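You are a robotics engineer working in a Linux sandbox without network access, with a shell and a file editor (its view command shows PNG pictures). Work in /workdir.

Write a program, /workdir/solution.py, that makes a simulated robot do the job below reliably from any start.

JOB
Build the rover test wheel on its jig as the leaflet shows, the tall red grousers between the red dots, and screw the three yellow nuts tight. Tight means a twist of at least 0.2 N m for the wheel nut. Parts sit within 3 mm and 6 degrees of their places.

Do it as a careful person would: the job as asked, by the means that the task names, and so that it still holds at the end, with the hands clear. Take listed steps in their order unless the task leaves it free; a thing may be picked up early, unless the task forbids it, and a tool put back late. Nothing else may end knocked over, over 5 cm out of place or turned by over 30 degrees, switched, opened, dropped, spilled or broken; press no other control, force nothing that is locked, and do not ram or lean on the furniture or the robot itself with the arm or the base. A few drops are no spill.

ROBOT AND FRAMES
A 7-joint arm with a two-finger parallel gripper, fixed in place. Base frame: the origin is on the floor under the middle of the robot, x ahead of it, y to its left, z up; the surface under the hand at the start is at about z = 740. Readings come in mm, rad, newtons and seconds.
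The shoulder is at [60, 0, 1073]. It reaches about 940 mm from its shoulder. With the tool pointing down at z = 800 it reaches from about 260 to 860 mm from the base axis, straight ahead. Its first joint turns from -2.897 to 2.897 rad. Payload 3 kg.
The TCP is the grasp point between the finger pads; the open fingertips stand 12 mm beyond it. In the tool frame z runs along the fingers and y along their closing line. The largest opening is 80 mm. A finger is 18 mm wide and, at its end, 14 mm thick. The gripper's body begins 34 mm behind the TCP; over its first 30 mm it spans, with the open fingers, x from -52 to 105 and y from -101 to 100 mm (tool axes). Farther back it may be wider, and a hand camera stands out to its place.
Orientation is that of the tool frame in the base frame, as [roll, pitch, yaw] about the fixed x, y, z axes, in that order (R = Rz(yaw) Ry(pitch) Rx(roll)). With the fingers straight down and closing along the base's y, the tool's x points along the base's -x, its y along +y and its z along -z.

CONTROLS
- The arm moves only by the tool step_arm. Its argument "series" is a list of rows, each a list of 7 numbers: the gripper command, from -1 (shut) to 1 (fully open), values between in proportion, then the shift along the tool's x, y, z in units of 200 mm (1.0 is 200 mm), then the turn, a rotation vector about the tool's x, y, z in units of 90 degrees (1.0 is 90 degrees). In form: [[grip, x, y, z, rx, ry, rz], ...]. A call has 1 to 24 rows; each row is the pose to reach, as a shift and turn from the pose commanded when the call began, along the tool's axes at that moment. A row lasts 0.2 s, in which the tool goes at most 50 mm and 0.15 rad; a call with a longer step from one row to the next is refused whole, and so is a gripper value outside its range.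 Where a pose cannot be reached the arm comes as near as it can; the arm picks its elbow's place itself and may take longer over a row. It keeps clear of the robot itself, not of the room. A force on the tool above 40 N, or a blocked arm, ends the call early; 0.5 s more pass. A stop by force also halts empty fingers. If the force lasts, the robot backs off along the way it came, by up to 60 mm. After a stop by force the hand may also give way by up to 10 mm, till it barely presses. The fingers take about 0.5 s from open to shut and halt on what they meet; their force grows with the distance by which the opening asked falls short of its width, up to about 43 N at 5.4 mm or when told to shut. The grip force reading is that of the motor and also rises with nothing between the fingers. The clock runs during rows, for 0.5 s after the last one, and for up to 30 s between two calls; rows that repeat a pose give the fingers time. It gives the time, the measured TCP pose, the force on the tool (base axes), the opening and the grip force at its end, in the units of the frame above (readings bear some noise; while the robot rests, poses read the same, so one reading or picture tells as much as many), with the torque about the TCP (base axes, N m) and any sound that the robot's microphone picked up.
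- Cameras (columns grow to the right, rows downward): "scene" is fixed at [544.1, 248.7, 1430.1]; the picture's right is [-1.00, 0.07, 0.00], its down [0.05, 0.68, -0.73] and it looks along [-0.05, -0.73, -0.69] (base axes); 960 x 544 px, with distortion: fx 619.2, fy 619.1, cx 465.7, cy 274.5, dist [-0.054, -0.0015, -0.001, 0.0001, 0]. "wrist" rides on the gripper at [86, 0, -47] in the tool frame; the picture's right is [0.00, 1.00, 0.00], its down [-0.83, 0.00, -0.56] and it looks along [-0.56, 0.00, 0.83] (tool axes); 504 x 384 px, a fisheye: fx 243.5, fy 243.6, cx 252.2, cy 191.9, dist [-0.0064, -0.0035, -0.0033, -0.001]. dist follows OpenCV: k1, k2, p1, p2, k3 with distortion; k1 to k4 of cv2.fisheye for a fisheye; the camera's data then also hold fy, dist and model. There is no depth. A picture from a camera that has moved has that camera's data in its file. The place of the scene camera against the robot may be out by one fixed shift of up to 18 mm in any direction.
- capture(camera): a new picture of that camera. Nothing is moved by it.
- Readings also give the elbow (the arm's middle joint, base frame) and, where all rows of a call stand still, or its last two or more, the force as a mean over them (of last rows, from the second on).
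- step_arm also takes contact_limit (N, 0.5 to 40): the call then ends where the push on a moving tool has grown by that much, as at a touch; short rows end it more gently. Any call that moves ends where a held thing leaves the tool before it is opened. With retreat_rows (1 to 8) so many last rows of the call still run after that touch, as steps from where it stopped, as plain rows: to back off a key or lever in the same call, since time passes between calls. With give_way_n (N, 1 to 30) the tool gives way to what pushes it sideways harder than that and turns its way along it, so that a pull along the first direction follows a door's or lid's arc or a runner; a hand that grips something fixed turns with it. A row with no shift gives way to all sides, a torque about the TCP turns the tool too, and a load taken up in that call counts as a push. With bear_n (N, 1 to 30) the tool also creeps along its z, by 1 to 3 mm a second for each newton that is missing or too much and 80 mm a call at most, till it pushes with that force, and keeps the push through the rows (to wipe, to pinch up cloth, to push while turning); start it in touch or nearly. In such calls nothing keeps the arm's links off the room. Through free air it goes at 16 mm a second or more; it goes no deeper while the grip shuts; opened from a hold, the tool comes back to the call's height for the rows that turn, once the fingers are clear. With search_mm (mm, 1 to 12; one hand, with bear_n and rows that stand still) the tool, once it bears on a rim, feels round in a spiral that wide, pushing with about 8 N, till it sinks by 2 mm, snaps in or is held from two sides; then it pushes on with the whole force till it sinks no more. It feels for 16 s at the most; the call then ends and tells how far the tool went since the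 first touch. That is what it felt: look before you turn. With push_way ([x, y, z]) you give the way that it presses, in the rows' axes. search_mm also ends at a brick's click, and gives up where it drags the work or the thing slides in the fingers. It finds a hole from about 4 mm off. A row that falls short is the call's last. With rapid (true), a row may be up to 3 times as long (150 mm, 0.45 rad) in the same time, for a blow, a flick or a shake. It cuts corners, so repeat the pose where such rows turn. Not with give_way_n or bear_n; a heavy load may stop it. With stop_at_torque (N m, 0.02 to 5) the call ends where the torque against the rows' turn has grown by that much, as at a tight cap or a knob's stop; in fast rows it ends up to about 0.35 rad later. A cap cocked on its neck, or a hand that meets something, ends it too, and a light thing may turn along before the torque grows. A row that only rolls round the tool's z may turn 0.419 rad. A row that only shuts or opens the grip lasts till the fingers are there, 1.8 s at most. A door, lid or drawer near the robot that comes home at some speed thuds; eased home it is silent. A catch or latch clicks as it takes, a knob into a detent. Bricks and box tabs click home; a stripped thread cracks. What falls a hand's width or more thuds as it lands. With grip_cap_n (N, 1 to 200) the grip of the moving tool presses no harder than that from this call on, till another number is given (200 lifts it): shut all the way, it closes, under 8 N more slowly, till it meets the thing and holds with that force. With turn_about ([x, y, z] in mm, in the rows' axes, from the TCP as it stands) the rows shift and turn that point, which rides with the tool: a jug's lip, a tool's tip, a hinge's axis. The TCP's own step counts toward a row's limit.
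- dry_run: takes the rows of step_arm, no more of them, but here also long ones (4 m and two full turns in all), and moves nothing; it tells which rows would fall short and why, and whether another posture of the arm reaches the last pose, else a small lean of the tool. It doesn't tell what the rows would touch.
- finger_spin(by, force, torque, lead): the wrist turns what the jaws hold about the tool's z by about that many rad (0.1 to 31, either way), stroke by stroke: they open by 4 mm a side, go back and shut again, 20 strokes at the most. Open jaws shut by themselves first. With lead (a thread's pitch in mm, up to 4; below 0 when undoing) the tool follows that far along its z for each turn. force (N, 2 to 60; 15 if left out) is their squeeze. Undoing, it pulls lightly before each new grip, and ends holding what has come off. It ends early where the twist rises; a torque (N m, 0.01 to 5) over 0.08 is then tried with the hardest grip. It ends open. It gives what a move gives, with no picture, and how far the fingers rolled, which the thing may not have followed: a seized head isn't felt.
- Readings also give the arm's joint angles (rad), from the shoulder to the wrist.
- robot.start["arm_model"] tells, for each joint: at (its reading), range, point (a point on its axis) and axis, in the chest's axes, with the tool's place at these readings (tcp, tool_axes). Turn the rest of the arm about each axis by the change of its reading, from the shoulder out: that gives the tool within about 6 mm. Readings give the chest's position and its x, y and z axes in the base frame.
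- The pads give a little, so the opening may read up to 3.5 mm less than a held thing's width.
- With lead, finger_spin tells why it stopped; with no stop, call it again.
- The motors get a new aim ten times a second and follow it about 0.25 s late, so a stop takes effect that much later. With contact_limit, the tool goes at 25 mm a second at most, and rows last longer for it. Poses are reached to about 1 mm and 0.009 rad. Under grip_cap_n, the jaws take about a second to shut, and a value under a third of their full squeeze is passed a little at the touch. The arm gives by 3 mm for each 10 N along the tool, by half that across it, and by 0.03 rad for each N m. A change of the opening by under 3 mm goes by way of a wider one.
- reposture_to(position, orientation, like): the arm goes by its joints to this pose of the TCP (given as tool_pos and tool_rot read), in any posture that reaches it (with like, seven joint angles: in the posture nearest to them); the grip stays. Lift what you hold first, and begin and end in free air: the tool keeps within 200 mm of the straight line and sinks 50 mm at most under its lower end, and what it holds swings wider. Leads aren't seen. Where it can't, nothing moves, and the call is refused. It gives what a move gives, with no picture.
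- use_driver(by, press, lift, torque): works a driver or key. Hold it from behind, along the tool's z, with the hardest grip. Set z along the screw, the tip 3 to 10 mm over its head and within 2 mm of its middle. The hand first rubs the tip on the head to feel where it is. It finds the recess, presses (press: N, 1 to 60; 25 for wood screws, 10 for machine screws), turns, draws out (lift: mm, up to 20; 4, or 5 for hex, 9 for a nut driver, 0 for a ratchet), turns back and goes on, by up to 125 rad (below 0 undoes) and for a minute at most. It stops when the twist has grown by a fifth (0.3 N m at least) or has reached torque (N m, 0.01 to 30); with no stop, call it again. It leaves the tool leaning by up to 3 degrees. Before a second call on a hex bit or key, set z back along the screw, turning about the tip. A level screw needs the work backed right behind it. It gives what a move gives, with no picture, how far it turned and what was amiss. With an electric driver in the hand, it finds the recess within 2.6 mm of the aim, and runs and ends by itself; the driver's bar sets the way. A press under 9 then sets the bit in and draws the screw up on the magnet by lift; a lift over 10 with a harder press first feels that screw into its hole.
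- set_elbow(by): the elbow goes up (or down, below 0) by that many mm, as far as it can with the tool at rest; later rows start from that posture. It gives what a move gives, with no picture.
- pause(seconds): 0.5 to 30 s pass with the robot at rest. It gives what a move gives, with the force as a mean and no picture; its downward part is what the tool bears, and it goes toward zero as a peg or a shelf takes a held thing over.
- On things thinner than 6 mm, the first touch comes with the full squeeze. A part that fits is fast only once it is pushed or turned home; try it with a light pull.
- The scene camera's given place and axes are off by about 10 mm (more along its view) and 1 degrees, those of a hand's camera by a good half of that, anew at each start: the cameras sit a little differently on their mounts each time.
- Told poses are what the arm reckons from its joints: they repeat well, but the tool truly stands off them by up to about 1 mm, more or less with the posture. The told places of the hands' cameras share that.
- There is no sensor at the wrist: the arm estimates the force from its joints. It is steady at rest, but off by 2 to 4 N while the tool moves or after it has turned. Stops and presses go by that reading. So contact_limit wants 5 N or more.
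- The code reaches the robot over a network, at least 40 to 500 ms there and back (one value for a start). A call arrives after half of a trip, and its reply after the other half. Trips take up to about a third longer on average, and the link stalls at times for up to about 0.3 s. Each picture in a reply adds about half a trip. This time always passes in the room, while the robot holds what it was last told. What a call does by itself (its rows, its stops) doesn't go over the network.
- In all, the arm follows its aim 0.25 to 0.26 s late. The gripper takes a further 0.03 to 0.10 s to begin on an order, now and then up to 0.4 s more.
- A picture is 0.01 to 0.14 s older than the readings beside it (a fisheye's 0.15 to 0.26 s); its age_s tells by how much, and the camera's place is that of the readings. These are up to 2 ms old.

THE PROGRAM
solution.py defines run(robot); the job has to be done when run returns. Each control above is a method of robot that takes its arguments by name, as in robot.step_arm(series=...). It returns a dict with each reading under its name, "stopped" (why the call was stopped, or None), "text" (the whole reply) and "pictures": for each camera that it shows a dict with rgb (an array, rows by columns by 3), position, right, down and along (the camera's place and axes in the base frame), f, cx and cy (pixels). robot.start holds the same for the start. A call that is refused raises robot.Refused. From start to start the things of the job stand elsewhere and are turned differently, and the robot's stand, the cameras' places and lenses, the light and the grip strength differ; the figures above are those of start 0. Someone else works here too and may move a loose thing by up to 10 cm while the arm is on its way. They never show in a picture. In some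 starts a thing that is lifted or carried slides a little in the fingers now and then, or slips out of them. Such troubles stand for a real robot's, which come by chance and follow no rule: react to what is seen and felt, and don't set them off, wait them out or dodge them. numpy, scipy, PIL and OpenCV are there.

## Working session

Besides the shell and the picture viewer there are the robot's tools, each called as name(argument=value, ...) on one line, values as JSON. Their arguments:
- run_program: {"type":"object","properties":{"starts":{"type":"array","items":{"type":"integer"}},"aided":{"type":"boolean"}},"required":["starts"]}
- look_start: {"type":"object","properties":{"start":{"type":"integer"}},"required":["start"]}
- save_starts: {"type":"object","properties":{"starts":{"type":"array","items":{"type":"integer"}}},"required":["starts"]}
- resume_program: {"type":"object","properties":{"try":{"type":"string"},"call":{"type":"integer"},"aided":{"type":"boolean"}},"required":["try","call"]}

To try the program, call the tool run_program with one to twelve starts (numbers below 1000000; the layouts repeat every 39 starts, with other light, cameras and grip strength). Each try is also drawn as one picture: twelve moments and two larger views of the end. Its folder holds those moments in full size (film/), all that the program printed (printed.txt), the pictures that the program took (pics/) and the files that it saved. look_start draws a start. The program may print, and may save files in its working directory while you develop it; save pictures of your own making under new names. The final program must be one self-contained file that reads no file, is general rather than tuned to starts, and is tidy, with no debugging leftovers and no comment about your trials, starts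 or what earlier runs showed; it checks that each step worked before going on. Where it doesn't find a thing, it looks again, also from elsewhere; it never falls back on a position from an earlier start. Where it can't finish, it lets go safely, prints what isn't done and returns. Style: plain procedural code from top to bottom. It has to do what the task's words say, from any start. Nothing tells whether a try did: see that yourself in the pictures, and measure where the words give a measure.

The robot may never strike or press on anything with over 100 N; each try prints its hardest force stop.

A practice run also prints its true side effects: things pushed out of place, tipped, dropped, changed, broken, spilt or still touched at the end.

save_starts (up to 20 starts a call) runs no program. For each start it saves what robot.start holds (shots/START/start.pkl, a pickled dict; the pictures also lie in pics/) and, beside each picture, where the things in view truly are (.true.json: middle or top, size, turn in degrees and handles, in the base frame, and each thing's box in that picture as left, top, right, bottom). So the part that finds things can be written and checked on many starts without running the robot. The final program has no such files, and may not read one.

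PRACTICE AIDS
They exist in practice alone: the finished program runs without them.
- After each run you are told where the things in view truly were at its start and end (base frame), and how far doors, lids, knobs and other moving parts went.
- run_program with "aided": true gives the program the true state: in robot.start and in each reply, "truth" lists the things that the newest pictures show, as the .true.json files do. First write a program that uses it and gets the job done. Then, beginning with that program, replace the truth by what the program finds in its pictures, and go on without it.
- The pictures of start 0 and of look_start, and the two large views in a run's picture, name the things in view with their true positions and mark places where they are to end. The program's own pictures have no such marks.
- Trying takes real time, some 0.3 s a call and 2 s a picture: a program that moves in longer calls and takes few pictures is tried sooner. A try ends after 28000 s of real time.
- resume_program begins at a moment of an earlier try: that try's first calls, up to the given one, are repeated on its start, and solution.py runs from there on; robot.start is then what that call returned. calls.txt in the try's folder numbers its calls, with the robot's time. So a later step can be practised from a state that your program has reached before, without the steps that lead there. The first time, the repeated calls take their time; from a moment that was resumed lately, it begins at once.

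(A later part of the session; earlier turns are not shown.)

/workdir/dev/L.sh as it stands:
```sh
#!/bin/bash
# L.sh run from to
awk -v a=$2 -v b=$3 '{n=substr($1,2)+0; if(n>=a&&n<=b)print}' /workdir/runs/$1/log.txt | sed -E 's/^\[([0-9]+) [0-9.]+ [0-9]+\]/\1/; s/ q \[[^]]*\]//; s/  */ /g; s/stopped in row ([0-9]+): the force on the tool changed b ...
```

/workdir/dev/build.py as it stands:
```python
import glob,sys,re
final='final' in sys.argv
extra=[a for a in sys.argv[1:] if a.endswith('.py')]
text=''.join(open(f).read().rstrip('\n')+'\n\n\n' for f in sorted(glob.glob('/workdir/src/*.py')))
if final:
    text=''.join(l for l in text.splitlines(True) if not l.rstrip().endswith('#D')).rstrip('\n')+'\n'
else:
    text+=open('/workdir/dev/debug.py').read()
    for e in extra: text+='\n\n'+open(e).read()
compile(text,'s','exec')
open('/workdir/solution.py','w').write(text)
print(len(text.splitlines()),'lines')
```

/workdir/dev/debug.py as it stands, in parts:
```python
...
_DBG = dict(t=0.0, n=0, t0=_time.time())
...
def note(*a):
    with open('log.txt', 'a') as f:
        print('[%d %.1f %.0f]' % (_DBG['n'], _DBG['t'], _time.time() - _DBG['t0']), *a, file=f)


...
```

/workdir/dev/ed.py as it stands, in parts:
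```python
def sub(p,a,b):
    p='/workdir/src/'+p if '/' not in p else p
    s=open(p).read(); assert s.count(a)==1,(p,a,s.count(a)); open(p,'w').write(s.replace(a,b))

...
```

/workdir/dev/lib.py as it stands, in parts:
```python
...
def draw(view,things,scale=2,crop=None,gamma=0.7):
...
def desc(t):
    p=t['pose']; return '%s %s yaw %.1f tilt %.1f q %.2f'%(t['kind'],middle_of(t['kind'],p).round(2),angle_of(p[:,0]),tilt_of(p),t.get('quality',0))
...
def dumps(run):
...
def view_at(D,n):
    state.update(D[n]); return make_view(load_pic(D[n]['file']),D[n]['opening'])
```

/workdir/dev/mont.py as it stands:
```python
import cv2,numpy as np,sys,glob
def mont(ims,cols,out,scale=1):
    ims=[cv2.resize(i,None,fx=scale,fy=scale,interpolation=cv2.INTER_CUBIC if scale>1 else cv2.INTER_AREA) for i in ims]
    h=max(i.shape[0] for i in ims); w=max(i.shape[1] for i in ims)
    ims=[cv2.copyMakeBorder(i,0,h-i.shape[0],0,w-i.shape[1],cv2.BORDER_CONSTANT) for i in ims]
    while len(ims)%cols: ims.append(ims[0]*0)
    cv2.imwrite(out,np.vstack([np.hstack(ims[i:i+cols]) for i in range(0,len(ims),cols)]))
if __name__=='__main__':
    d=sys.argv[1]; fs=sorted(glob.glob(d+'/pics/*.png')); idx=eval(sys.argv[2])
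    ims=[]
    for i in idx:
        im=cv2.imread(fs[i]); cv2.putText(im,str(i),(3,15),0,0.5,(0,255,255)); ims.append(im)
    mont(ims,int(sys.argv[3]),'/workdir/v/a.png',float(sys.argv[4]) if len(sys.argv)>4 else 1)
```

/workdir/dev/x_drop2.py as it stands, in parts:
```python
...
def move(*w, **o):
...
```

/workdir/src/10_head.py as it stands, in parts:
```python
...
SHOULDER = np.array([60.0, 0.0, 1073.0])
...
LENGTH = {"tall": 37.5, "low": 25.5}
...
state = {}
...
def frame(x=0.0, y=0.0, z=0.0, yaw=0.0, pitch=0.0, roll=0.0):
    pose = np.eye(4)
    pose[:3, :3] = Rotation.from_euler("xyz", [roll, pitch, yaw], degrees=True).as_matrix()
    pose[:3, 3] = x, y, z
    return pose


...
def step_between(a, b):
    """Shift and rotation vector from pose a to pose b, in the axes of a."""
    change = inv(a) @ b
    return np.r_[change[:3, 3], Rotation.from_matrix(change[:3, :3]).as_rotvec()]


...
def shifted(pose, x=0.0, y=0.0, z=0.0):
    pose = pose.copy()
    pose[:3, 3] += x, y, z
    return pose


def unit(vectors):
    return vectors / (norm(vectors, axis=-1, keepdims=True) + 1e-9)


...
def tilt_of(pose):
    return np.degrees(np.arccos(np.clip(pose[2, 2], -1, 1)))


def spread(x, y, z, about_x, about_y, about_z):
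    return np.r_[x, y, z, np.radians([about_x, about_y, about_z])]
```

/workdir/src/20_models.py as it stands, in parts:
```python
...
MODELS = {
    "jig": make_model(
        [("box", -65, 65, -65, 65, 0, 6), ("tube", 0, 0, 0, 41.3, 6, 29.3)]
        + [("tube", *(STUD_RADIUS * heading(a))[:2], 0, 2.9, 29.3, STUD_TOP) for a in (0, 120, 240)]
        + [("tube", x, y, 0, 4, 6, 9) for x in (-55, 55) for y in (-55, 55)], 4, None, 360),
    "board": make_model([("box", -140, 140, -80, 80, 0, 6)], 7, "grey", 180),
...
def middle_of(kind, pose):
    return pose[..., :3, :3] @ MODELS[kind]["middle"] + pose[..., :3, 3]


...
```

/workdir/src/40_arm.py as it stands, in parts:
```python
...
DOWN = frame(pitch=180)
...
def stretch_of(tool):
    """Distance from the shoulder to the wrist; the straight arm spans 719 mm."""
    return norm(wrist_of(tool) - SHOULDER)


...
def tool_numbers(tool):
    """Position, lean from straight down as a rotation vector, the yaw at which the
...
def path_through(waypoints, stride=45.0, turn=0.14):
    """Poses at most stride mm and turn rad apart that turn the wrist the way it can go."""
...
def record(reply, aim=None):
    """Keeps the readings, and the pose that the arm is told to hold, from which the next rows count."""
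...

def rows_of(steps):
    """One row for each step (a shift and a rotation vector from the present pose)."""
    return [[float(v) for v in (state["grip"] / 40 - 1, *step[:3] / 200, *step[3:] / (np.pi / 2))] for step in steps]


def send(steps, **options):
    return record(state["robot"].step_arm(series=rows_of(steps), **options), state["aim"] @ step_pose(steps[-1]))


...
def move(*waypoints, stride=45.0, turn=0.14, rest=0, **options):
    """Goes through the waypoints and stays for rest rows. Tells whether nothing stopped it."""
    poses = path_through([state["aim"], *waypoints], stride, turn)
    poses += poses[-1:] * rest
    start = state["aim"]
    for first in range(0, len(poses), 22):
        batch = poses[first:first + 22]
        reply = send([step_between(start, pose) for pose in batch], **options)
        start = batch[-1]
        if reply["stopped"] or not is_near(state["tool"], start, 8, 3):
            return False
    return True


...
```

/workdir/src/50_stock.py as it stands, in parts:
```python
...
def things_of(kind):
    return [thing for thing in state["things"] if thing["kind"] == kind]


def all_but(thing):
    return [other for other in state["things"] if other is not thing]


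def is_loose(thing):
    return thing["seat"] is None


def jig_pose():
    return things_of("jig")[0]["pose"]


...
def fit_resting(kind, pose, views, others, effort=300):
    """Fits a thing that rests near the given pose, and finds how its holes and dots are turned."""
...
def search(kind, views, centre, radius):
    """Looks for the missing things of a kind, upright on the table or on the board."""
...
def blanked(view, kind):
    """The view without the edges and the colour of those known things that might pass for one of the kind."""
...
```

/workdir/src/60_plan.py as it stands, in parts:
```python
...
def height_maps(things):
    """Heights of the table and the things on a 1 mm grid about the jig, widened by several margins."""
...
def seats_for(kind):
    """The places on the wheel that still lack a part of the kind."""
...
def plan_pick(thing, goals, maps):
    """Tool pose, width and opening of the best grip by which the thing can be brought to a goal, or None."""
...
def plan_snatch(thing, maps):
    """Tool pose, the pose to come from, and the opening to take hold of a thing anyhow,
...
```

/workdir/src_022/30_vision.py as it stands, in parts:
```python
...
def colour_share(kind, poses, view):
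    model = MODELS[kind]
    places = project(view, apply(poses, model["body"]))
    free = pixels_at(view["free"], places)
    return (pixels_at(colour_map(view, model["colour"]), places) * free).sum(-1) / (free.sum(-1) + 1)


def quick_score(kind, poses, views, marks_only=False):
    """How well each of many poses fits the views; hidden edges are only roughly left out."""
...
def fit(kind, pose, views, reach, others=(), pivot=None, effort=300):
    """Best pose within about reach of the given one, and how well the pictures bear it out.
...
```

```bash
cd /workdir && dev/L.sh 025_start21 612 640 220; echo ...; dev/L.sh 025_start21 900 906; echo; dev/L.sh 025_start21 525 575 230 | grep -v "^[0-9]* \. .*op 80"
```

```text
612 . [390.4 -510.6 860.1] F [-0.9 1.0 -0.2] op 24.6 24.1 
613 . [390.5 -510.6 851.8] F [0.8 -2.4 -3.4] op 24.6 24.0 
613 in [-0.23 0.22 0.38]
614 . [390.5 -510.7 852.0] F [0.7 -2.4 -1.8] op 37.6 0.1 
615 . [390.3 -510.3 901.6] F [0.8 -0.8 -3.8] op 37.6 0.1 
616 . [390.3 -510.3 901.4] F [0.5 -0.9 -3.5] op 37.6 0.1 
617 TRUE keeper disc [390.0 -511.0 837.0] yaw -134.0 tilt 0 in tool [ 0.2 0.2 64.4]
617 seated? keeper home 0.76 [-0.23 -0.37 -0.91] high 0.76 [ 0.32 0.28 -0.98 0.17 -0.04 0.78] -> -0.9 mm
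617 ===== []
617 ===== ['nut [ 262.51 -556.28 758.55] yaw -0.0 tilt 0.0 q 0.00']
617 plan nut [ 262.51 -556.28 758.55] yaw -0.0 tilt 0.0 q 0.00 cost 2.8 [ 25. 38. -10. 70. 528.]
...

525 TRUE low grouser [452.0 -515.0 805.0] yaw -4.0 tilt 0 in tool [10.4 0.2 66.7]
525 seated? low home 0.50 [-0.18 0.25 -0.03] high 0.57 [-0.38 -0.28 -0.15 0.3 0.7 0.18] -> 0.3 mm
525 ===== ['low [ 243.67 -678.18 767.56] yaw -37.4 tilt 0.0 q 0.00']
525 plan low [ 243.67 -678.18 767.56] yaw -37.4 tilt 0.0 q 0.00 cost -0.1 [ 3. 16. 0. -11. 628.]
526 . [250.6 -683.2 860.1] F [0.5 -1.1 0.9] op 16.4 0.0 
527 . [250.6 -683.3 859.9] F [0.0 -0.8 1.0] op 16.4 0.0 
528 confirm low [ 243.45 -678.02 767.53] yaw -37.3 tilt 0.1 q 0.70 [0.7 0.71 0.7 ] [-0.27 -0.02 -0.02 0.04] [-0.31 -0.05 0.04 -0.11]
529 . [251.7 -684.5 813.6] F [1.9 1.4 1.0] op 16.4 0.1 
530 . [251.7 -684.6 813.7] F [2.1 1.6 1.1] op 16.4 0.1 
531 confirm low [ 243.36 -677.73 767.44] yaw -36.7 tilt 0.1 q 0.67 [0.67 0.67 0.59] [-0.23 0.02 -0.1 0.63] [ 0.01 0.02 0.02 -0.64]
532 . [251.2 -683.8 784.9] F [-2.2 -2.2 0.6] op 16.4 0.0 
532 at grip [ 0.32 -0.17 0.05 -0.29 -0.07 -0.01]
533 . [251.3 -683.7 784.8] F [-2.1 -2.1 0.0] op 2.4 24.3 
534 . [399.5 -582.3 882.9] F [-1.3 -5.9 -1.2] op 2.0 24.0 
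535 . [399.5 -582.4 882.9] F [-1.1 -4.8 -0.8] op 2.0 23.6 
536 TRUE low grouser [399.0 -579.0 850.0] yaw -84.0 tilt 33 in tool [ 3.5 -0.2 32.9]
536 hold *0.21 [ 0.3 -0.1 0.2 0.5] 0.22 [ 0. -0.1 -6.7 0.1] 0.24 [-2.3 0. -3.6 -0.3] 0.19 [ -2.4 -0.2 -13.9 7.8]
536 rim 0.79 [-0.87 0.16 0.1 ]
537 . [397.8 -582.6 871.9] F [-0.1 0.7 2.1] op 2.0 24.0 
537 over [ 0.01 -0.6 -0.15 -0.03 -0.06 0.31] rise 0.0
538 . [398.9 -584.3 865.0] F [-1.3 0.7 -0.1] op 1.8 24.5 TOUCH r4 
539 . [400.1 -591.2 855.6] F [1.9 0.3 -0.3] op 1.8 23.7 stopped in row 2: it sank and bears again or is held from two sides; the commanded pose is now the measured one {'the tool went since the first touch': [0.9 -5.2 -7.0]}
540 . [399.9 -594.1 825.4] F [-1.3 -9.3 0.6] op 2.0 23.9 
541 . [400.3 -594.1 822.8] F [0.7 -5.8 2.5] op 2.0 24.1 
541 in [ 1.9 -11.55 0.05]
542 . [400.6 -594.1 822.6] F [-0.6 1.4 -0.3] op 16.0 0.0 
543 . [400.2 -590.8 870.4] F [0.0 1.0 -1.8] op 16.0 0.1 
544 . [400.2 -590.9 870.1] F [-0.3 1.2 -1.7] op 16.0 0.1 
545 TRUE low grouser [400.0 -583.0 770.0] yaw -84.0 tilt 0 in tool [ 9.8 0. 99.9]
545 seated? low home 0.13 [-0.42 0.15 -0.13] high 0.09 [ 0.08 -0.54 17.55 -0.32 0.09 0.79] -> -0.1 mm
546 . [381.2 -559.3 912.1] F [2.5 -3.0 2.5] op 79.6 0.0 
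547 . [381.2 -559.3 912.1] F [2.4 -3.0 2.6] op 79.6 0.1 
549 . [405.1 -557.7 911.9] F [-0.9 4.6 -1.3] op 79.6 0.1 
550 . [409.7 -556.4 912.0] F [-1.1 7.4 -3.5] op 79.6 0.1 
551 . [409.7 -556.4 912.0] F [-1.1 7.6 -3.7] op 79.6 0.1 
553 . [393.8 -544.6 912.1] F [-2.9 14.0 -5.3] op 79.6 0.1 
554 . [393.8 -544.6 912.1] F [-2.7 14.1 -5.3] op 79.6 0.1 
555 seated? low home 0.37 [-0.63 0.75 0.28] high 0.27 [-0.35 1.44 9.38 2.64 -0.67 1.04] -> 0.3 mm
555 ===== ['low [ 351.17 -759.15 767.4 ] yaw -36.7 tilt 0.1 q 0.00']
555 plan low [ 351.17 -759.15 767.4 ] yaw -36.7 tilt 0.1 q 0.00 cost 3.8 [ 3. 16. -15. -14. 699.]
556 . [364.6 -728.4 913.0] F [-0.2 5.6 -3.9] op 16.4 0.1 
557 . [359.0 -765.0 860.5] F [-0.2 6.0 -0.1] op 16.4 0.0 
558 . [359.1 -764.9 860.4] F [-0.5 5.7 -0.3] op 16.4 0.0 
559 confirm low [ 349.69 -759.68 767.34] yaw -36.9 tilt 0.1 q 0.68 [0.68 0.67 0.68] [-0.87 -1.28 -0.06 -0.14] [-0.13 -0. 0.06 -0.08]
560 . [358.0 -766.3 812.8] F [0.7 -1.7 -0.5] op 16.4 0.0 
561 . [358.0 -766.3 812.8] F [0.7 -1.6 -0.6] op 16.4 0.0 
562 confirm low [ 349.71 -759.74 767.38] yaw -37.0 tilt 0.1 q 0.66 [0.66 0.66 0.59] [ 0.07 -0.01 0.03 -0.11] [ 0.02 0.01 -0.01 -0.22]
563 . [357.8 -765.8 784.8] F [-0.9 0.1 -0.6] op 16.4 0.1 
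563 at grip [0.15 0.04 0.04 0.07 0.03 0.12]
564 . [357.8 -765.8 784.9] F [-1.1 0.4 -0.7] op 2.6 23.7 
565 . [448.4 -469.4 882.5] F [-2.2 5.3 -3.9] op 2.6 23.6 
566 . [448.4 -469.2 882.3] F [-2.4 5.3 -3.7] op 2.6 23.7 
567 . [448.4 -469.2 882.3] F [-2.2 5.0 -4.0] op 2.6 24.3 
568 TRUE low grouser [440.0 -475.0 866.0] yaw 36.0 tilt 0 in tool [14.1 0.3 13.1]
568 hold *0.70 [-0.1 -0.2 -0.6 0.2] 0.71 [ 0.2 -0.2 -1. 0.8] 0.74 [ 1. -0.5 -1.6 0.2] 0.71 [ 0.9 -0.2 -1.4 -0.2]
568 rim 0.83 [ 0.83 0.92 -0.66]
569 . [449.5 -468.8 871.5] F [1.2 0.6 0.7] op 2.6 24.2 
569 over [-0.27 0.19 -0.49 0.09 0.17 -0.15] rise 0.0
570 . [449.7 -469.0 858.9] F [0.7 -1.6 1.3] op 2.6 24.5 
571 . [449.6 -469.5 821.9] F [-0.7 0.4 -2.1] op 2.6 23.9 
571 in [ 0.1 -0.46 -0.05]
572 . [449.5 -469.5 821.8] F [-0.7 -0.1 -1.6] op 16.6 0.0 
573 . [449.6 -469.3 871.6] F [-1.4 0.3 -2.3] op 16.6 0.1 
574 . [449.6 -469.5 871.6] F [-1.8 0.4 -1.7] op 16.6 0.1 
575 TRUE low grouser [354.0 -561.0 805.0] yaw -125.0 tilt 0 in tool [143.7 -18.9 30.5]
575 TRUE low grouser [441.0 -475.0 805.0] yaw 35.0 tilt 0 in tool [27.1 0.7 61.7]
575 seated? low home 0.54 [ 0.1 -0.53 -0.28] high 0.53 [ 0.03 -0.56 -0.52 0.25 -0.07 1.07] -> -0.3 mm
575 ===== []
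575 ===== ['keeper [ 528.67 -387.22 748.01] yaw 8.6 tilt 0.0 q 0.00']
575 plan keeper [ 528.67 -387.22 748.01] yaw 8.6 tilt 0.0 q 0.00 cost -0.1 [ 25. 38. -0. 60. 531.]
```

```bash
cd /workdir && tail -5 runs/025_start21/log.txt | cut -c1-200; awk '{print $3,$4}' runs/025_start21/calls.txt | sort | uniq -c | sort -rn | head; tail -5 runs/025_start21/calls.txt | cut -c1-200; head -3 runs/025_start21/calls.txt | cut -c1-200; tail -5 runs/025_start21/printed.txt; grep -c dry_run runs/025_start*/calls.txt
```

```text
[617 1598.7 1667]   TRUE keeper disc [390.0, -511.0, 837.0] yaw -134.0 tilt 0 in tool [ 0.2  0.2 64.4]
[617 1598.7 1667] seated? keeper home 0.76 [-0.23 -0.37 -0.91] high 0.76 [ 0.32  0.28 -0.98  0.17 -0.04  0.78] -> -0.9 mm
[617 1598.7 1667] ===== []
[617 1598.7 1667] ===== ['nut [ 262.51 -556.28  758.55] yaw -0.0 tilt 0.0 q 0.00']
[617 1598.7 2758] plan nut [ 262.51 -556.28  758.55] yaw -0.0 tilt 0.0 q 0.00 cost 2.8 [ 25.  38. -10.  70. 528.]
    854 s dry_run
    466 s step_arm
    147 s capture
      5 s reposture_to
1468 1847.5 s dry_run
1469 1848.0 s dry_run
1470 1848.4 s dry_run
1471 1848.9 s dry_run
1472 1853.5 s step_arm
1 3.7 s reposture_to
2 5.1 s step_arm
3 6.3 s step_arm
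    ~~~~~~~~~~^^^^^^^
  File "solution.py", line 1574, in note_reply
    assert _time.time() - _DBG['t0'] < 2700, 'practice time cap'
           ^^^^^^^^^^^^^^^^^^^^^^^^^^^^^^^^
AssertionError: practice time cap
runs/025_start16/calls.txt:13
runs/025_start17/calls.txt:138
runs/025_start19/calls.txt:108
runs/025_start21/calls.txt:854
runs/025_start22/calls.txt:56
runs/025_start23/calls.txt:68
runs/025_start25/calls.txt:59
runs/025_start27/calls.txt:89
```

```bash
cd /workdir && grep -E "^\[(526|535|547|551|554|565|574|600|605|610|616) " runs/025_start21/log.txt | grep " \. " | cut -c1-160; python3 - <<'E'
import itertools
L=[l.split() for l in open('/workdir/runs/025_start21/calls.txt')]
print([(k,len(g),g[0][0]) for k,g in ((k,list(g)) for k,g in itertools.groupby(L,key=lambda l:l[3])) if k=='dry_run' and len(g)>4])
for s in (17,19,27):
    L=[l.split() for l in open(f'/workdir/runs/025_start{s}/calls.txt')]
    print([(len(g),g[0][0]) for k,g in ((k,list(g)) for k,g in itertools.groupby(L,key=lambda l:l[3])) if k=='dry_run' and len(g)>4])
E
cat dev/x_dry.py
```

```text
[526 1404.2 1492]     . [250.6, -683.2, 860.1] F [0.5, -1.1, 0.9] op 16.4 0.0 q [-1.2  0.7 -0.1  1.5  0.1  0.9 -0.7]  
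[535 1421.5 1505]     . [399.5, -582.4, 882.9] F [-1.1, -4.8, -0.8] op 2.0 23.6 q [-0.9  0.6 -0.2  1.7  0.2  0.8  0.3]  
[547 1446.4 1532]     . [381.2, -559.3, 912.1] F [2.4, -3.0, 2.6] op 79.6 0.1 q [-0.6  0.5 -0.6  1.8  0.4  0.9  1.8]  
[551 1455.9 1537]     . [409.7, -556.4, 912.0] F [-1.1, 7.6, -3.7] op 79.6 0.1 q [-1.   0.5  0.   1.8 -0.   0.9 -1.2]  
[554 1462.8 1541]     . [393.8, -544.6, 912.1] F [-2.7, 14.1, -5.3] op 79.6 0.1 q [-1.3  0.5  0.3  1.9 -0.2  0.8 -2.6]  
[565 1490.7 1563]     . [448.4, -469.4, 882.5] F [-2.2, 5.3, -3.9] op 2.6 23.6 q [-1.2  0.5  0.3  2.   0.2  0.7 -1.7]  
[574 1504.4 1580]     . [449.6, -469.5, 871.6] F [-1.8, 0.4, -1.7] op 16.6 0.1 q [-1.2  0.5  0.3  2.   0.2  0.7 -1.7]  
[600 1571.4 1640]     . [539.3, -391.3, 833.8] F [-2.2, 7.2, -3.3] op 38.2 0.1 q [-1.1  0.6  0.4  1.9 -0.4  0.7 -2.8]  
[616 1598.7 1666]     . [390.3, -510.3, 901.4] F [0.5, -0.9, -3.5] op 37.6 0.1 q [-1.2  0.4  0.2  2.  -0.1  0.7 -2.2]  
[('dry_run', 127, '124'), ('dry_run', 29, '583'), ('dry_run', 18, '642'), ('dry_run', 91, '702'), ('dry_run', 542, '930')]
[(20, '258'), (50, '410')]
[(26, '122'), (25, '351'), (5, '384'), (7, '548')]
[(21, '188'), (14, '429'), (5, '503'), (5, '612')]
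def run(robot):
    mounted = told_camera(robot.start["pictures"]["wrist"]) @ inv(CAMERA)
    state.update(robot=robot, grip=30.0, mount=np.zeros(6), things=[], held=None,
                 camera_shift=mounted[:3, 3] - robot.start["tool_pos"])
    record(robot.start)
    note('RANGE', [j['range'] for j in robot.start['arm_model']['joints']] if 'joints' in robot.start['arm_model'] else robot.start['arm_model'])
    def pose(r, a, side, z, h):
        a = np.radians(a); h = h + 20
        zz = np.sin(a) * heading(h) - np.cos(a) * np.array([0, 0, 1])
        xx = side * (np.cos(a) * heading(h) + np.sin(a) * np.array([0, 0, 1]))
        T = frame(*(SHOULDER + r * heading(20))[:2], z)
        T[:3, :3] = np.column_stack([xx, np.cross(zz, xx), zz])
        return T
    unfold(pose(600, 0, -1, 950, 0))
    for r in (400, 470, 540, 610, 680):
        for h in (0, 45, 90, 135, 180, -135, -90, -45):
            for a in (30, 45, 60):
                for side in (-1, 1):
                    if side < 0 and a > 45: continue
                    T = pose(r, a, side, 775, h)
                    steps = [step_between(state['aim'], p) for p in path_through([state['aim'], T], 60, 0.25)]
                    rows = [[float(v) for v in (0, *s[:3] / 200, *s[3:] / (np.pi / 2))] for s in steps]
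                    try:
                        t = robot.dry_run(series=rows)['text']
                    except robot.Refused as e:
                        t = 'REF ' + str(e)
                    note('DRY', r, h, a, side, round(stretch_of(T)), round(tool_numbers(T)[7]), '|', t.replace('\n', ' ')[:400])
```

View /workdir/runs/025_start21/film.png

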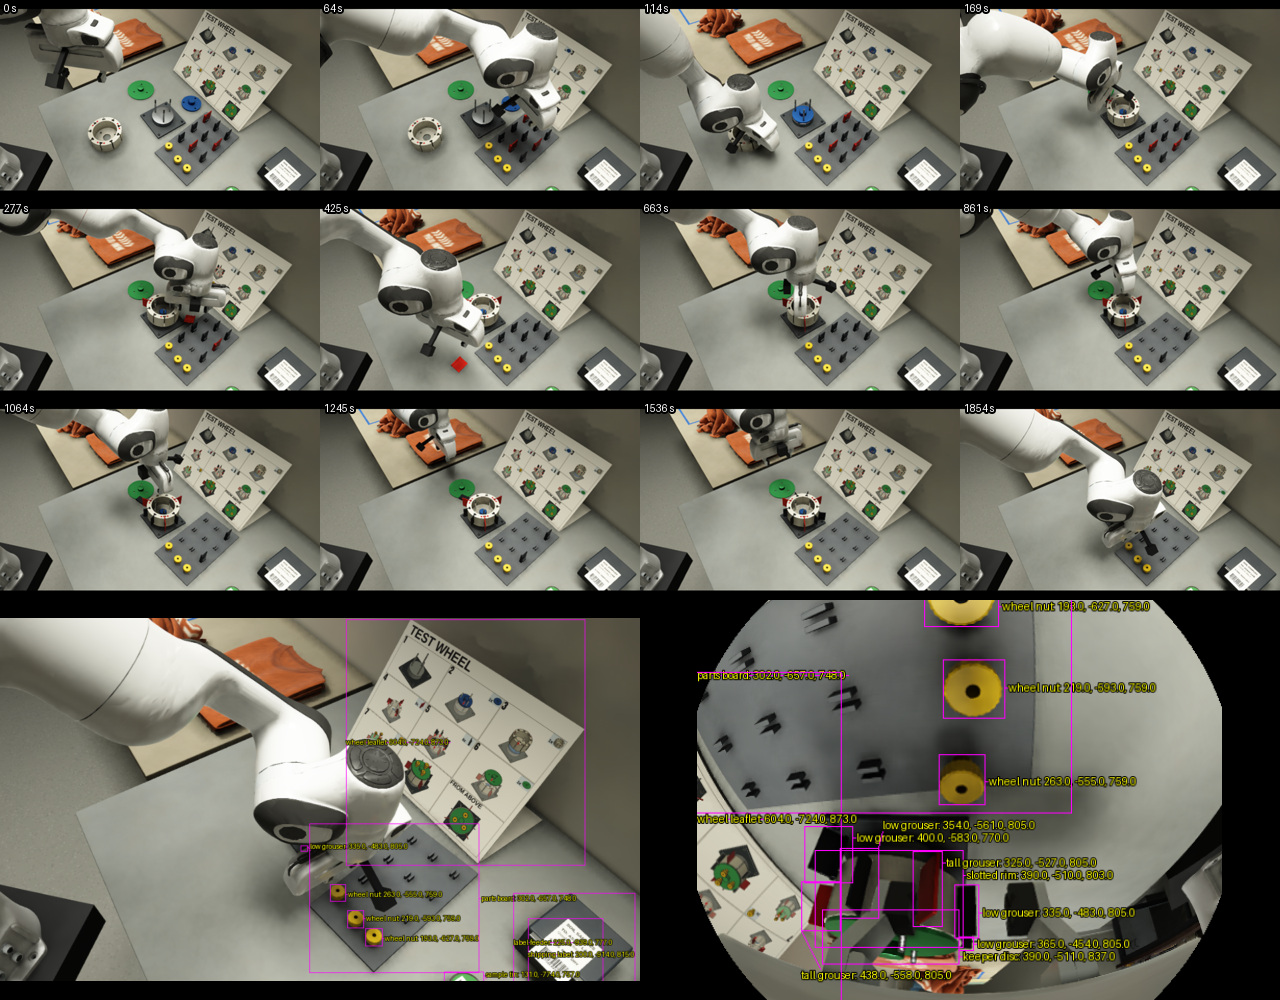

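```bash
cd /workdir && cat > dev/x_dry2.py <<'E'
def can_reach(*waypoints):
    steps = [step_between(state["aim"], pose) for pose in path_through([state["aim"], *waypoints], 100, 0.7)]
    try:
        t = state["robot"].dry_run(series=rows_of(steps))["text"]
    except state["robot"].Refused as e:
        t = 'REF fall short ' + str(e)
    note('DRY', len(steps), [(w[:3, 3].round().tolist(), round(tool_numbers(w)[7]), round(stretch_of(w))) for w in [state['aim'], *waypoints]], t.replace('\n', ' ')[:500])
    _DBG['dry'] = _DBG.get('dry', 0) + 1
    assert _DBG['dry'] < 25
    return "fall short" not in t
def run(robot):
    import pickle
    with open('/workdir/runs/025_start21/views.pkl', 'rb') as f:
        while True:
            d = pickle.load(f)
            if d['n'] == 617: break
    state.update(d, robot=robot)
    goal, joints = state['aim'].copy(), state['joints']
    record(robot.start)
    record(robot.reposture_to(position=shifted(goal, z=60)[:3, 3].tolist(), like=list(joints), orientation=Rotation.from_matrix(goal[:3, :3]).as_euler("xyz").tolist()))
    move(goal)
    thing = sorted(things_of('nut'), key=lambda thing: norm((thing["pose"] - jig_pose())[:3, 3]))[0]
    plan_pick(thing, seats_for('nut'), height_maps(all_but(thing)))
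E
python3 dev/build.py dev/x_dry2.py
```

```text
1615 lines
```

run_program(starts=[21])

```text
start 21: the program crashed; ended at 16 s after 27 calls; force stops 0; side effects: none; picture: runs/026_start21/film.png
truly, at the start (base frame, mm): hub flange middle [493.0, -613.0, 752.0], turned -115.0 degrees; slotted rim middle [266.0, -323.0, 765.0], turned 94.0 degrees; tall grouser middle [279.0, -640.0, 768.0], turned -38.0 degrees; low grouser middle [307.0, -595.0, 768.0], turned -38.0 degrees; low grouser middle [243.0, -677.0, 768.0], turned -38.0 degrees; tall grouser middle [301.0, -722.0, 768.0], turned -38.0 degrees; low grouser middle [360.0, -636.0, 768.0], turned -38.0 degrees; low grouser middle [328.0, -677.0, 768.0], turned -38.0 degrees; tall grouser middle [417.0, -680.0, 768.0], turned -38.0 degrees; low grouser middle [381.0, -718.0, 768.0], turned -38.0 degrees; low grouser middle [349.0, -759.0, 768.0], turned -38.0 degrees; keeper disc middle [530.0, -388.0, 748.0], turned -82.0 degrees; wheel nut middle [263.0, -555.0, 759.0], turned -67.0 degrees; wheel nut middle [219.0, -593.0, 759.0], turned 52.0 degrees; wheel nut middle [193.0, -627.0, 759.0], turned -112.0 degrees
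truly, at the end (base frame, mm): hub flange middle [493.0, -613.0, 752.0], turned -115.0 degrees; slotted rim middle [266.0, -323.0, 765.0], turned 94.0 degrees; tall grouser middle [279.0, -640.0, 768.0], turned -38.0 degrees; low grouser middle [307.0, -595.0, 768.0], turned -38.0 degrees; low grouser middle [243.0, -677.0, 768.0], turned -38.0 degrees; tall grouser middle [301.0, -722.0, 768.0], turned -38.0 degrees; low grouser middle [360.0, -636.0, 768.0], turned -38.0 degrees; low grouser middle [328.0, -677.0, 768.0], turned -38.0 degrees; tall grouser middle [417.0, -680.0, 768.0], turned -38.0 degrees; low grouser middle [381.0, -718.0, 768.0], turned -38.0 degrees; low grouser middle [349.0, -759.0, 768.0], turned -38.0 degrees; keeper disc middle [530.0, -388.0, 748.0], turned -82.0 degrees; wheel nut middle [263.0, -555.0, 759.0], turned -67.0 degrees; wheel nut middle [219.0, -593.0, 759.0], turned 52.0 degrees; wheel nut middle [193.0, -627.0, 759.0], turned -112.0 degrees; parts board middle [302.0, -657.0, 748.0], turned -128.0 degrees
Traceback (most recent call last):
  File "solution.py", line 1615, in run
    plan_pick(thing, seats_for('nut'), height_maps(all_but(thing)))
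    ~~~~~~~~~^^^^^^^^^^^^^^^^^^^^^^^^^^^^^^^^^^^^^^^^^^^^^^^^^^^^^^
  File "solution.py", line 1057, in plan_pick
    strain, goal = plan_put(kind, hold, width + play, goals, maps, bound=best_cost - cost, via=[tool])
                   ~~~~~~~~^^^^^^^^^^^^^^^^^^^^^^^^^^^^^^^^^^^^^^^^^^^^^^^^^^^^^^^^^^^^^^^^^^^^^^^^^^^
  File "solution.py", line 1011, in plan_put
    if rise <= fall + slack and strain + rise / 10 < best[0] and can_reach(*via, pose @ inv(hold)):
                                                                 ~~~~~~~~~^^^^^^^^^^^^^^^^^^^^^^^^
  File "solution.py", line 1601, in can_reach
    assert _DBG['dry'] < 25
           ^^^^^^^^^^^^^^^^
AssertionError
```

```bash
cd /workdir && cut -c1-520 runs/026_start21/log.txt | head -14
```

```text
[0 0.0 0]     . [206.1, -346.6, 1120.1] F [0.0, 0.0, 0.0] op 80.0 0.1 q [-1.2 -0.6 -0.   2.5 -0.   1.2 -1.2]  
[1 2.4 1]     . [390.9, -510.6, 961.7] F [-1.2, 5.0, -1.3] op 80.0 0.1 q [-1.2  0.3  0.2  2.  -0.1  0.9 -2.2]  
[2 3.8 2]     . [390.7, -511.6, 901.9] F [-2.8, 3.4, -2.3] op 37.8 0.0 q [-1.2  0.4  0.2  2.  -0.1  0.8 -2.2]  
[2 3.8 4] DRY 12 [([391.0, -511.0, 902.0], 83, 521), ([263.0, -556.0, 776.0], -126, 515), ([399.0, -480.0, 862.0], 66, 492)] would fall short: row 5, 6, 7, 8 (row 5: joint 7 at its end (1 is at the shoulder); short by 6.0 mm and 1.1 rad; another posture of the arm reaches the last pose)
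[2 3.8 5] DRY 12 [([391.0, -511.0, 902.0], 83, 521), ([263.0, -556.0, 776.0], -126, 515), ([413.0, -533.0, 862.0], 68, 544)] would fall short: row 5, 6, 7, 8 (row 5: joint 7 at its end (1 is at the shoulder); short by 6.0 mm and 1.1 rad; another posture of the arm reaches the last pose)
[2 3.8 6] DRY 12 [([391.0, -511.0, 902.0], 83, 521), ([263.0, -556.0, 776.0], -126, 515), ([360.0, -520.0, 862.0], 71, 503)] would fall short: row 5, 6, 7, 8 (row 5: joint 7 at its end (1 is at the shoulder); short by 6.0 mm and 1.1 rad; another posture of the arm reaches the last pose)
[2 3.8 8] DRY 12 [([391.0, -511.0, 902.0], 83, 521), ([263.0, -556.0, 776.0], -126, 515), ([399.0, -480.0, 862.0], 51, 497)] would fall short: row 5, 6, 7, 8 (row 5: joint 7 at its end (1 is at the shoulder); short by 6.0 mm and 1.1 rad; another posture of the arm reaches the last pose)
[2 3.8 9] DRY 12 [([391.0, -511.0, 902.0], 83, 521), ([263.0, -556.0, 776.0], -126, 515), ([413.0, -533.0, 862.0], 52, 549)] would fall short: row 5, 6, 7, 8 (row 5: joint 7 at its end (1 is at the shoulder); short by 6.0 mm and 1.1 rad; another posture of the arm reaches the last pose)
[2 3.8 11] DRY 12 [([391.0, -511.0, 902.0], 83, 521), ([263.0, -556.0, 776.0], -126, 515), ([360.0, -520.0, 862.0], 56, 507)] would fall short: row 5, 6, 7, 8 (row 5: joint 7 at its end (1 is at the shoulder); short by 6.0 mm and 1.1 rad; another posture of the arm reaches the last pose)
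[2 3.8 13] DRY 12 [([391.0, -511.0, 902.0], 83, 521), ([263.0, -556.0, 776.0], -126, 515), ([413.0, -533.0, 862.0], 83, 540)] would fall short: row 5, 6, 7, 8 (row 5: joint 7 at its end (1 is at the shoulder); short by 6.0 mm and 1.1 rad; another posture of the arm reaches the last pose)
[2 3.8 14] DRY 12 [([391.0, -511.0, 902.0], 83, 521), ([263.0, -556.0, 776.0], -126, 515), ([399.0, -480.0, 862.0], 81, 488)] would fall short: row 5, 6, 7, 8 (row 5: joint 7 at its end (1 is at the shoulder); short by 6.0 mm and 1.1 rad; another posture of the arm reaches the last pose)
[2 3.8 16] DRY 12 [([391.0, -511.0, 902.0], 83, 521), ([263.0, -556.0, 776.0], -126, 515), ([360.0, -520.0, 862.0], 86, 499)] would fall short: row 5, 6, 7, 8 (row 5: joint 7 at its end (1 is at the shoulder); short by 6.0 mm and 1.1 rad; another posture of the arm reaches the last pose)
[2 3.8 18] DRY 11 [([391.0, -511.0, 902.0], 83, 521), ([263.0, -556.0, 776.0], -126, 515), ([413.0, -533.0, 862.0], 37, 553)] would fall short: row 5, 6, 7, 8 (row 5: joint 7 at its end (1 is at the shoulder); short by 6.0 mm and 1.1 rad; another posture of the arm reaches the last pose)
[2 3.8 19] DRY 11 [([391.0, -511.0, 902.0], 83, 521), ([263.0, -556.0, 776.0], -126, 515), ([399.0, -480.0, 862.0], 36, 501)] would fall short: row 5, 6, 7, 8 (row 5: joint 7 at its end (1 is at the shoulder); short by 6.0 mm and 1.1 rad; another posture of the arm reaches the last pose)
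```

```bash
cd /workdir && python3 - <<'E'
exec(open('dev/ed.py').read())
sub('40_arm','''def rows_of(steps):''','''def steps_to(start, poses):
    """Steps from the start to each pose of a path; their rotation vectors run on beyond half a turn."""
    steps = [np.zeros(6)]
    for pose in poses:
        step = step_between(start, pose)
        other = step - 2 * np.pi * np.r_[0, 0, 0, unit(step[3:])]
        steps.append(min(step, other, key=lambda way: norm((way - steps[-1])[3:])))
    return steps[1:]


def rows_of(steps):''')
sub('40_arm','''    steps = [step_between(state["aim"], pose) for pose in path_through([state["aim"], *waypoints], 100, 0.7)]
''','''    steps = steps_to(state["aim"], path_through([state["aim"], *waypoints], 100, 0.7))
''')
sub('40_arm','''send([step_between(start, pose) for pose in batch], **options)''','''send(steps_to(start, batch), **options)''')
E
cat dev/ed.py; grep -n "steps_to" src/*.py; cd dev; cat > t30.py <<'E'
from lib import *
import lib
lib.can_reach=lambda *a: True
for run in ('025_start16','025_start22'):
    D=dumps(run); n=max(D); state.update(D[n])
    th=[t for t in state['things'] if t['kind'] in LENGTH and is_loose(t) and tilt_of(t['pose'])>45][0]
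    print(run,desc(th),'jig',desc(things_of('jig')[0]),'dist from shoulder',norm((th['pose'][:3,3]-SHOULDER)[:2]), 'stretch', stretch_of(frame(*middle_of(th['kind'],th['pose'])+[0,0,12])@DOWN))
    for t in state['things']:
        if t['kind'] in('leaflet','keeper','board'): print('  ',desc(t))
    print(plan_snatch(th,height_maps(all_but(th))))
E
python3 t30.py
```

```text
def sub(p,a,b):
    p='/workdir/src/'+p if '/' not in p else p
    s=open(p).read(); assert s.count(a)==1,(p,a,s.count(a)); open(p,'w').write(s.replace(a,b))

def rep(p,name,new):
    import re
    p='/workdir/src/'+p; s=open(p).read()
    m=re.search(r'^def '+name+r'\(.*?(?=\n\n\n|\Z)',s,re.S|re.M); assert m,name
    open(p,'w').write((s[:m.start()]+new.strip('\n')+s[m.end():]).replace('\n'*6,'\n'*3).rstrip('\n')+'\n')
025_start16 tall [449.69 658.07 742.65] yaw 49.2 tilt 90.0 q 0.00 jig jig [368.83 602.45 791.69] yaw 45.7 tilt 0.0 q 0.00 dist from shoulder 750.8286370060059 stretch 685.8985061870011
   leaflet [577.09 799.61 874.27] yaw 45.5 tilt 30.0 q 0.00
   keeper [256.28 739.54 747.71] yaw 26.6 tilt 0.1 q 0.00
   board [526.29 469.38 741.54] yaw 43.1 tilt 0.1 q 0.00
None
025_start22 low [507.61 583.84 743.15] yaw 62.3 tilt 90.0 q 0.00 jig jig [475.71 495.57 791.73] yaw 44.9 tilt 0.0 q 0.00 dist from shoulder 719.7178973845265 stretch 657.0957787003897
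   leaflet [674.01 695.73 874.24] yaw 44.7 tilt 30.0 q 0.00
   keeper [363.51 701.42 747.73] yaw 99.8 tilt 0.1 q 0.00
   board [579.88 318.92 741.8 ] yaw 35.9 tilt 0.0 q 0.00
NoneTraceback (most recent call last):
  File "<stdin>", line 2, in <module>
  File "<string>", line 3, in sub
FileNotFoundError: [Errno 2] No such file or directory: '/workdir/src/40_arm'
```

View /workdir/runs/025_start16/film/11_340s.png

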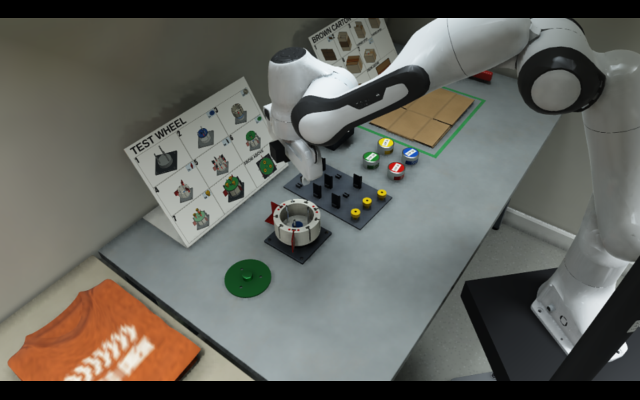

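```bash
cd /workdir && python3 - <<'E'
exec(open('dev/ed.py').read())
sub('40_arm.py','''def rows_of(steps):''','''def steps_to(start, poses):
    """Steps from the start to each pose of a path; their rotation vectors run on beyond half a turn."""
    steps = [np.zeros(6)]
    for pose in poses:
        step = step_between(start, pose)
        other = step - 2 * np.pi * np.r_[0, 0, 0, unit(step[3:])]
        steps.append(min(step, other, key=lambda way: norm((way - steps[-1])[3:])))
    return steps[1:]


def rows_of(steps):''')
sub('40_arm.py','''    steps = [step_between(state["aim"], pose) for pose in path_through([state["aim"], *waypoints], 100, 0.7)]
''','''    steps = steps_to(state["aim"], path_through([state["aim"], *waypoints], 100, 0.7))
''')
sub('40_arm.py','''send([step_between(start, pose) for pose in batch], **options)''','''send(steps_to(start, batch), **options)''')
import re,glob,numpy as np,collections
H=collections.defaultdict(list);S=collections.defaultdict(list)
for f in sorted(glob.glob('runs/02[2-5]_*/log.txt')):
    kind=None;prev=None
    for l in open(f,errors='ignore'):
        m=re.search(r"===== \['(\w+)",l)
        if m: kind=m[1]
        if '] hold' in l:
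            qs=re.findall(r'(\*?)(\d\.\d\d) \[',l); H[kind].append(max(float(q) for s,q in qs if s))
        m=re.search(r'seated\? (\w+) home ([\d.]+).*high ([\d.]+).*-> (-?[\d.]+)',l)
        if m: S[m[1]].append(max(float(m[2]),float(m[3])))
for k in H: print('hold',k,len(H[k]),np.sort(H[k])[:14],np.median(H[k]))
for k in S: print('seat',k,len(S[k]),np.sort(S[k])[:14],np.median(S[k]))
E
grep -h "left the tool" runs/0*/log.txt | wc -l; for f in runs/01[89]_*/log.txt runs/02[0-5]_*/log.txt; do c=$(grep -c "left the tool" $f); echo -n "$(basename $(dirname $f)):$c "; done
```

```text
hold flange 14 [0.64 0.66 0.67 0.67 0.69 0.69 0.7  0.7  0.71 0.71 0.71 0.75 0.75 0.77] 0.7
hold rim 14 [0.64 0.68 0.7  0.71 0.71 0.72 0.74 0.74 0.74 0.74 0.75 0.76 0.76 0.79] 0.74
hold tall 51 [0.34 0.42 0.44 0.47 0.52 0.54 0.54 0.56 0.57 0.58 0.59 0.6  0.62 0.62] 0.7
hold low 139 [0.16 0.21 0.25 0.25 0.28 0.28 0.3  0.34 0.35 0.36 0.37 0.37 0.4  0.4 ] 0.76
hold keeper 10 [0.65 0.68 0.68 0.69 0.69 0.7  0.7  0.72 0.74 0.74] 0.695
hold nut 146 [0.22 0.23 0.27 0.3  0.31 0.31 0.32 0.33 0.34 0.34 0.34 0.34 0.35 0.35] 0.5
seat flange 14 [0.59 0.62 0.63 0.65 0.65 0.66 0.66 0.66 0.69 0.71 0.71 0.72 0.73 0.76] 0.66
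seat rim 14 [0.7  0.71 0.72 0.74 0.74 0.76 0.79 0.79 0.79 0.8  0.82 0.82 0.83 0.83] 0.79
seat tall 43 [0.39 0.41 0.42 0.46 0.46 0.48 0.5  0.5  0.5  0.5  0.51 0.51 0.52 0.53] 0.57
seat low 79 [0.13 0.19 0.23 0.24 0.24 0.36 0.37 0.44 0.44 0.46 0.47 0.47 0.47 0.48] 0.54
seat keeper 10 [0.62 0.65 0.66 0.68 0.69 0.71 0.74 0.74 0.75 0.76] 0.7
seat nut 40 [0.51 0.51 0.51 0.53 0.53 0.53 0.53 0.53 0.54 0.54 0.55 0.55 0.56 0.56] 0.585
21
018_start0:0 018_start13:0 018_start18:0 018_start2:0 019_start1:0 019_start13:0 019_start15:2 019_start18:0 019_start24:2 019_start34:0 019_start36:4 019_start8:0 020_start1:0 021_start1:0 022_start11:0 022_start3:3 022_start4:4 022_start6:3 022_start7:1 022_start9:0 023_start4:0 024_start4:0 025_start16:0 025_start17:0 025_start19:0 025_start21:2 025_start22:0 025_start23:0 025_start25:0 025_start27:0 
```

```bash
cd /workdir && dev/L.sh 025_start25 355 460 200 | grep -v "^[0-9]* \. " | grep -v "TRUE .*80[3-5].0\]" | head -30; cd dev; cat > t31.py <<'E'
from lib import *
D=dumps('025_start25')
ns=[n for n in D if 360<n<385][:3]
print(ns)
V=[view_at(D,n) for n in ns]
T=[t for t in D[ns[-1]]['truth'] if t['name'].startswith('low') and t['centre'][2]<764][0]
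print(T['centre'],T['yaw'])
pose=frame(*T['centre'],yaw=T['yaw'])@frame(*-MODELS['low']['middle'])
f=fit_resting('low',pose,V,state['things']); print(desc(f))
ims=[draw(v,[f],2) for v in V]
cv2.imwrite('/workdir/v/a.png',np.hstack([cv2.resize(i,None,fx=.66,fy=.66,interpolation=cv2.INTER_AREA) for i in ims]))
for v in V: print(desc(fit('low',f['pose'],[v],spread(.3,.3,.3,0,0,0),state['things'],effort=0)), colour_share('low',f['pose'],v), quick_score('low',f['pose'][None],[blanked(v,'low')]))
E
python3 t31.py
```

```text
357 PRACTICE DROP low [-26.51 -10.92]
359 LOST low [358.98 494.17 864.95] yaw -154.4 tilt 0.3 q 0.00
364 TRUE low grouser [359.0 495.0 762.0] yaw -155.0 tilt 0 in tool [ -5.3 0.2 154.3]
370 leads ['low [358.93 496.81 762.49] yaw 18.2 tilt 0.0 q 0.33' 'low [415.29 476.76 804.21] yaw -110.8 tilt 0.1 q 0.23' 'low [404.73 488.93 758.88] yaw 59.4 tilt 89.9 q 0.21']
379 close low [384.85 508.91 759.88] yaw -157.9 tilt 90.6 q 0.21 pitch -70
390 leads ['low [416.73 475.54 804.05] yaw -105.6 tilt 0.1 q 0.25' 'low [404.41 581.39 803.9 ] yaw 125.5 tilt 0.1 q 0.17' 'low [385.76 504.81 803.98] yaw -151.9 tilt 0.1 q 0.17']
390 ===== ['low [656.42 367.97 767.68] yaw 47.3 tilt 0.0 q 0.00']
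390 plan low [656.42 367.97 767.68] yaw 47.3 tilt 0.0 q 0.00 cost -0.1 [ 3. 16. 0. -33. 628.]
393 TRUE sample tin [704.0 272.0 757.0] yaw -49.0 tilt 0 in tool [ 47.3 -99.2 102.6]
393 confirm low [655.11 363.7 767.66] yaw 45.2 tilt 0.0 q 0.58 [0.44 0.58 0.6 ] [-4.02 -1.48 -0.02 -2.08] [-3.51 -0.22 -0.02 -0.38]
396 confirm low [655.33 364.27 767.6 ] yaw 44.6 tilt 0.1 q 0.57 [0.57 0.57 0.6 ] [ 0.57 0.38 -0.07 -0.64] [ 0.04 0.01 -0.03 -0.12]
397 at grip [-0.01 -0.11 0.51 -0.15 -0.09 -0.06]
402 TRUE low grouser [386.0 506.0 866.0] yaw -155.0 tilt 1 in tool [10.3 -1. 15.9]
402 hold *0.80 [-0. -0.2 0.3 -0.1] 0.80 [-0.1 -0.2 0.8 -0.8] 0.81 [ 0.1 0.4 0.2 -0.1] 0.80 [-0.1 -0.1 1.1 -1.2]
402 rim 0.74 [-0.98 1.68 0.16]
403 over [-0.02 -0.49 -0.22 0.02 -0.01 0.13] rise 0.0
405 in [-0.13 -0.27 0.12]
409 seated? low home 0.49 [ 0.09 0.23 -0.13] high 0.56 [-0.09 -0.22 -0.39 0. 0.11 0.2 ] -> -0.4 mm
409 ===== ['low [560.07 271.55 767.83] yaw 45.0 tilt 0.0 q 0.00']
409 plan low [560.07 271.55 767.83] yaw 45.0 tilt 0.0 q 0.00 cost 0.1 [ 3. 16. -0. -32. 497.]
413 confirm low [558.93 270.83 767.71] yaw 45.1 tilt 0.0 q 0.56 [0.56 0.64 0.56] [-1.31 0.26 -0.12 0.12] [-0.24 0.07 0.07 -0.21]
416 confirm low [558.93 270.76 767.64] yaw 45.4 tilt 0.1 q 0.55 [0.55 0.55 0.51] [-0.04 -0.11 -0.08 0.3 ] [-0.01 -0. 0.01 0.07]
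417 at grip [-0.09 -0.17 0.05 -0.23 -0.26 0.62]
422 TRUE low grouser [405.0 583.0 867.0] yaw 126.0 tilt 0 in tool [10.1 -0.2 16. ]
422 hold *0.81 [-0.1 -0.2 0.3 -0.1] 0.80 [-0.2 -0.2 0.8 -0.9] 0.82 [-0.2 0.4 0.4 0. ] 0.81 [-0.5 -0.1 1.1 -0.7]
422 rim 0.77 [ 1.3 -0.42 -0.02]
423 over [ 0.46 -0.46 -0.1 -0. -0.27 0.19] rise 0.0
425 in [-0.66 0.5 0.3 ]
429 seated? low home 0.45 [ 0.06 -0.12 -0.02] high 0.53 [ 0.17 -0.08 0.17 -0.19 -0.62 -0.16] -> 0.3 mm
440 leads ['low [108.59 686.82 752.47] yaw 138.0 tilt 90.5 q 0.46' 'low [111.98 685.71 753.71] yaw -44.6 tilt 90.0 q 0.41' 'low [130.69 698.65 759.37] yaw -47.4 tilt 90.0 q 0.34']
[364, 367, 370]
[359.0, 495.0, 762.0] -155.0
low [359.42 494.94 761.74] yaw -154.3 tilt 0.0 q 0.57
low [359.5  494.71 761.6 ] yaw -154.3 tilt 0.0 q 0.46 0.9719887 [0.69]
low [359.39 494.94 761.69] yaw -154.3 tilt 0.0 q 0.70 0.98039216 [0.84]
low [359.44 495.06 761.69] yaw -154.3 tilt 0.0 q 0.44 0.96908516 [0.83]
```

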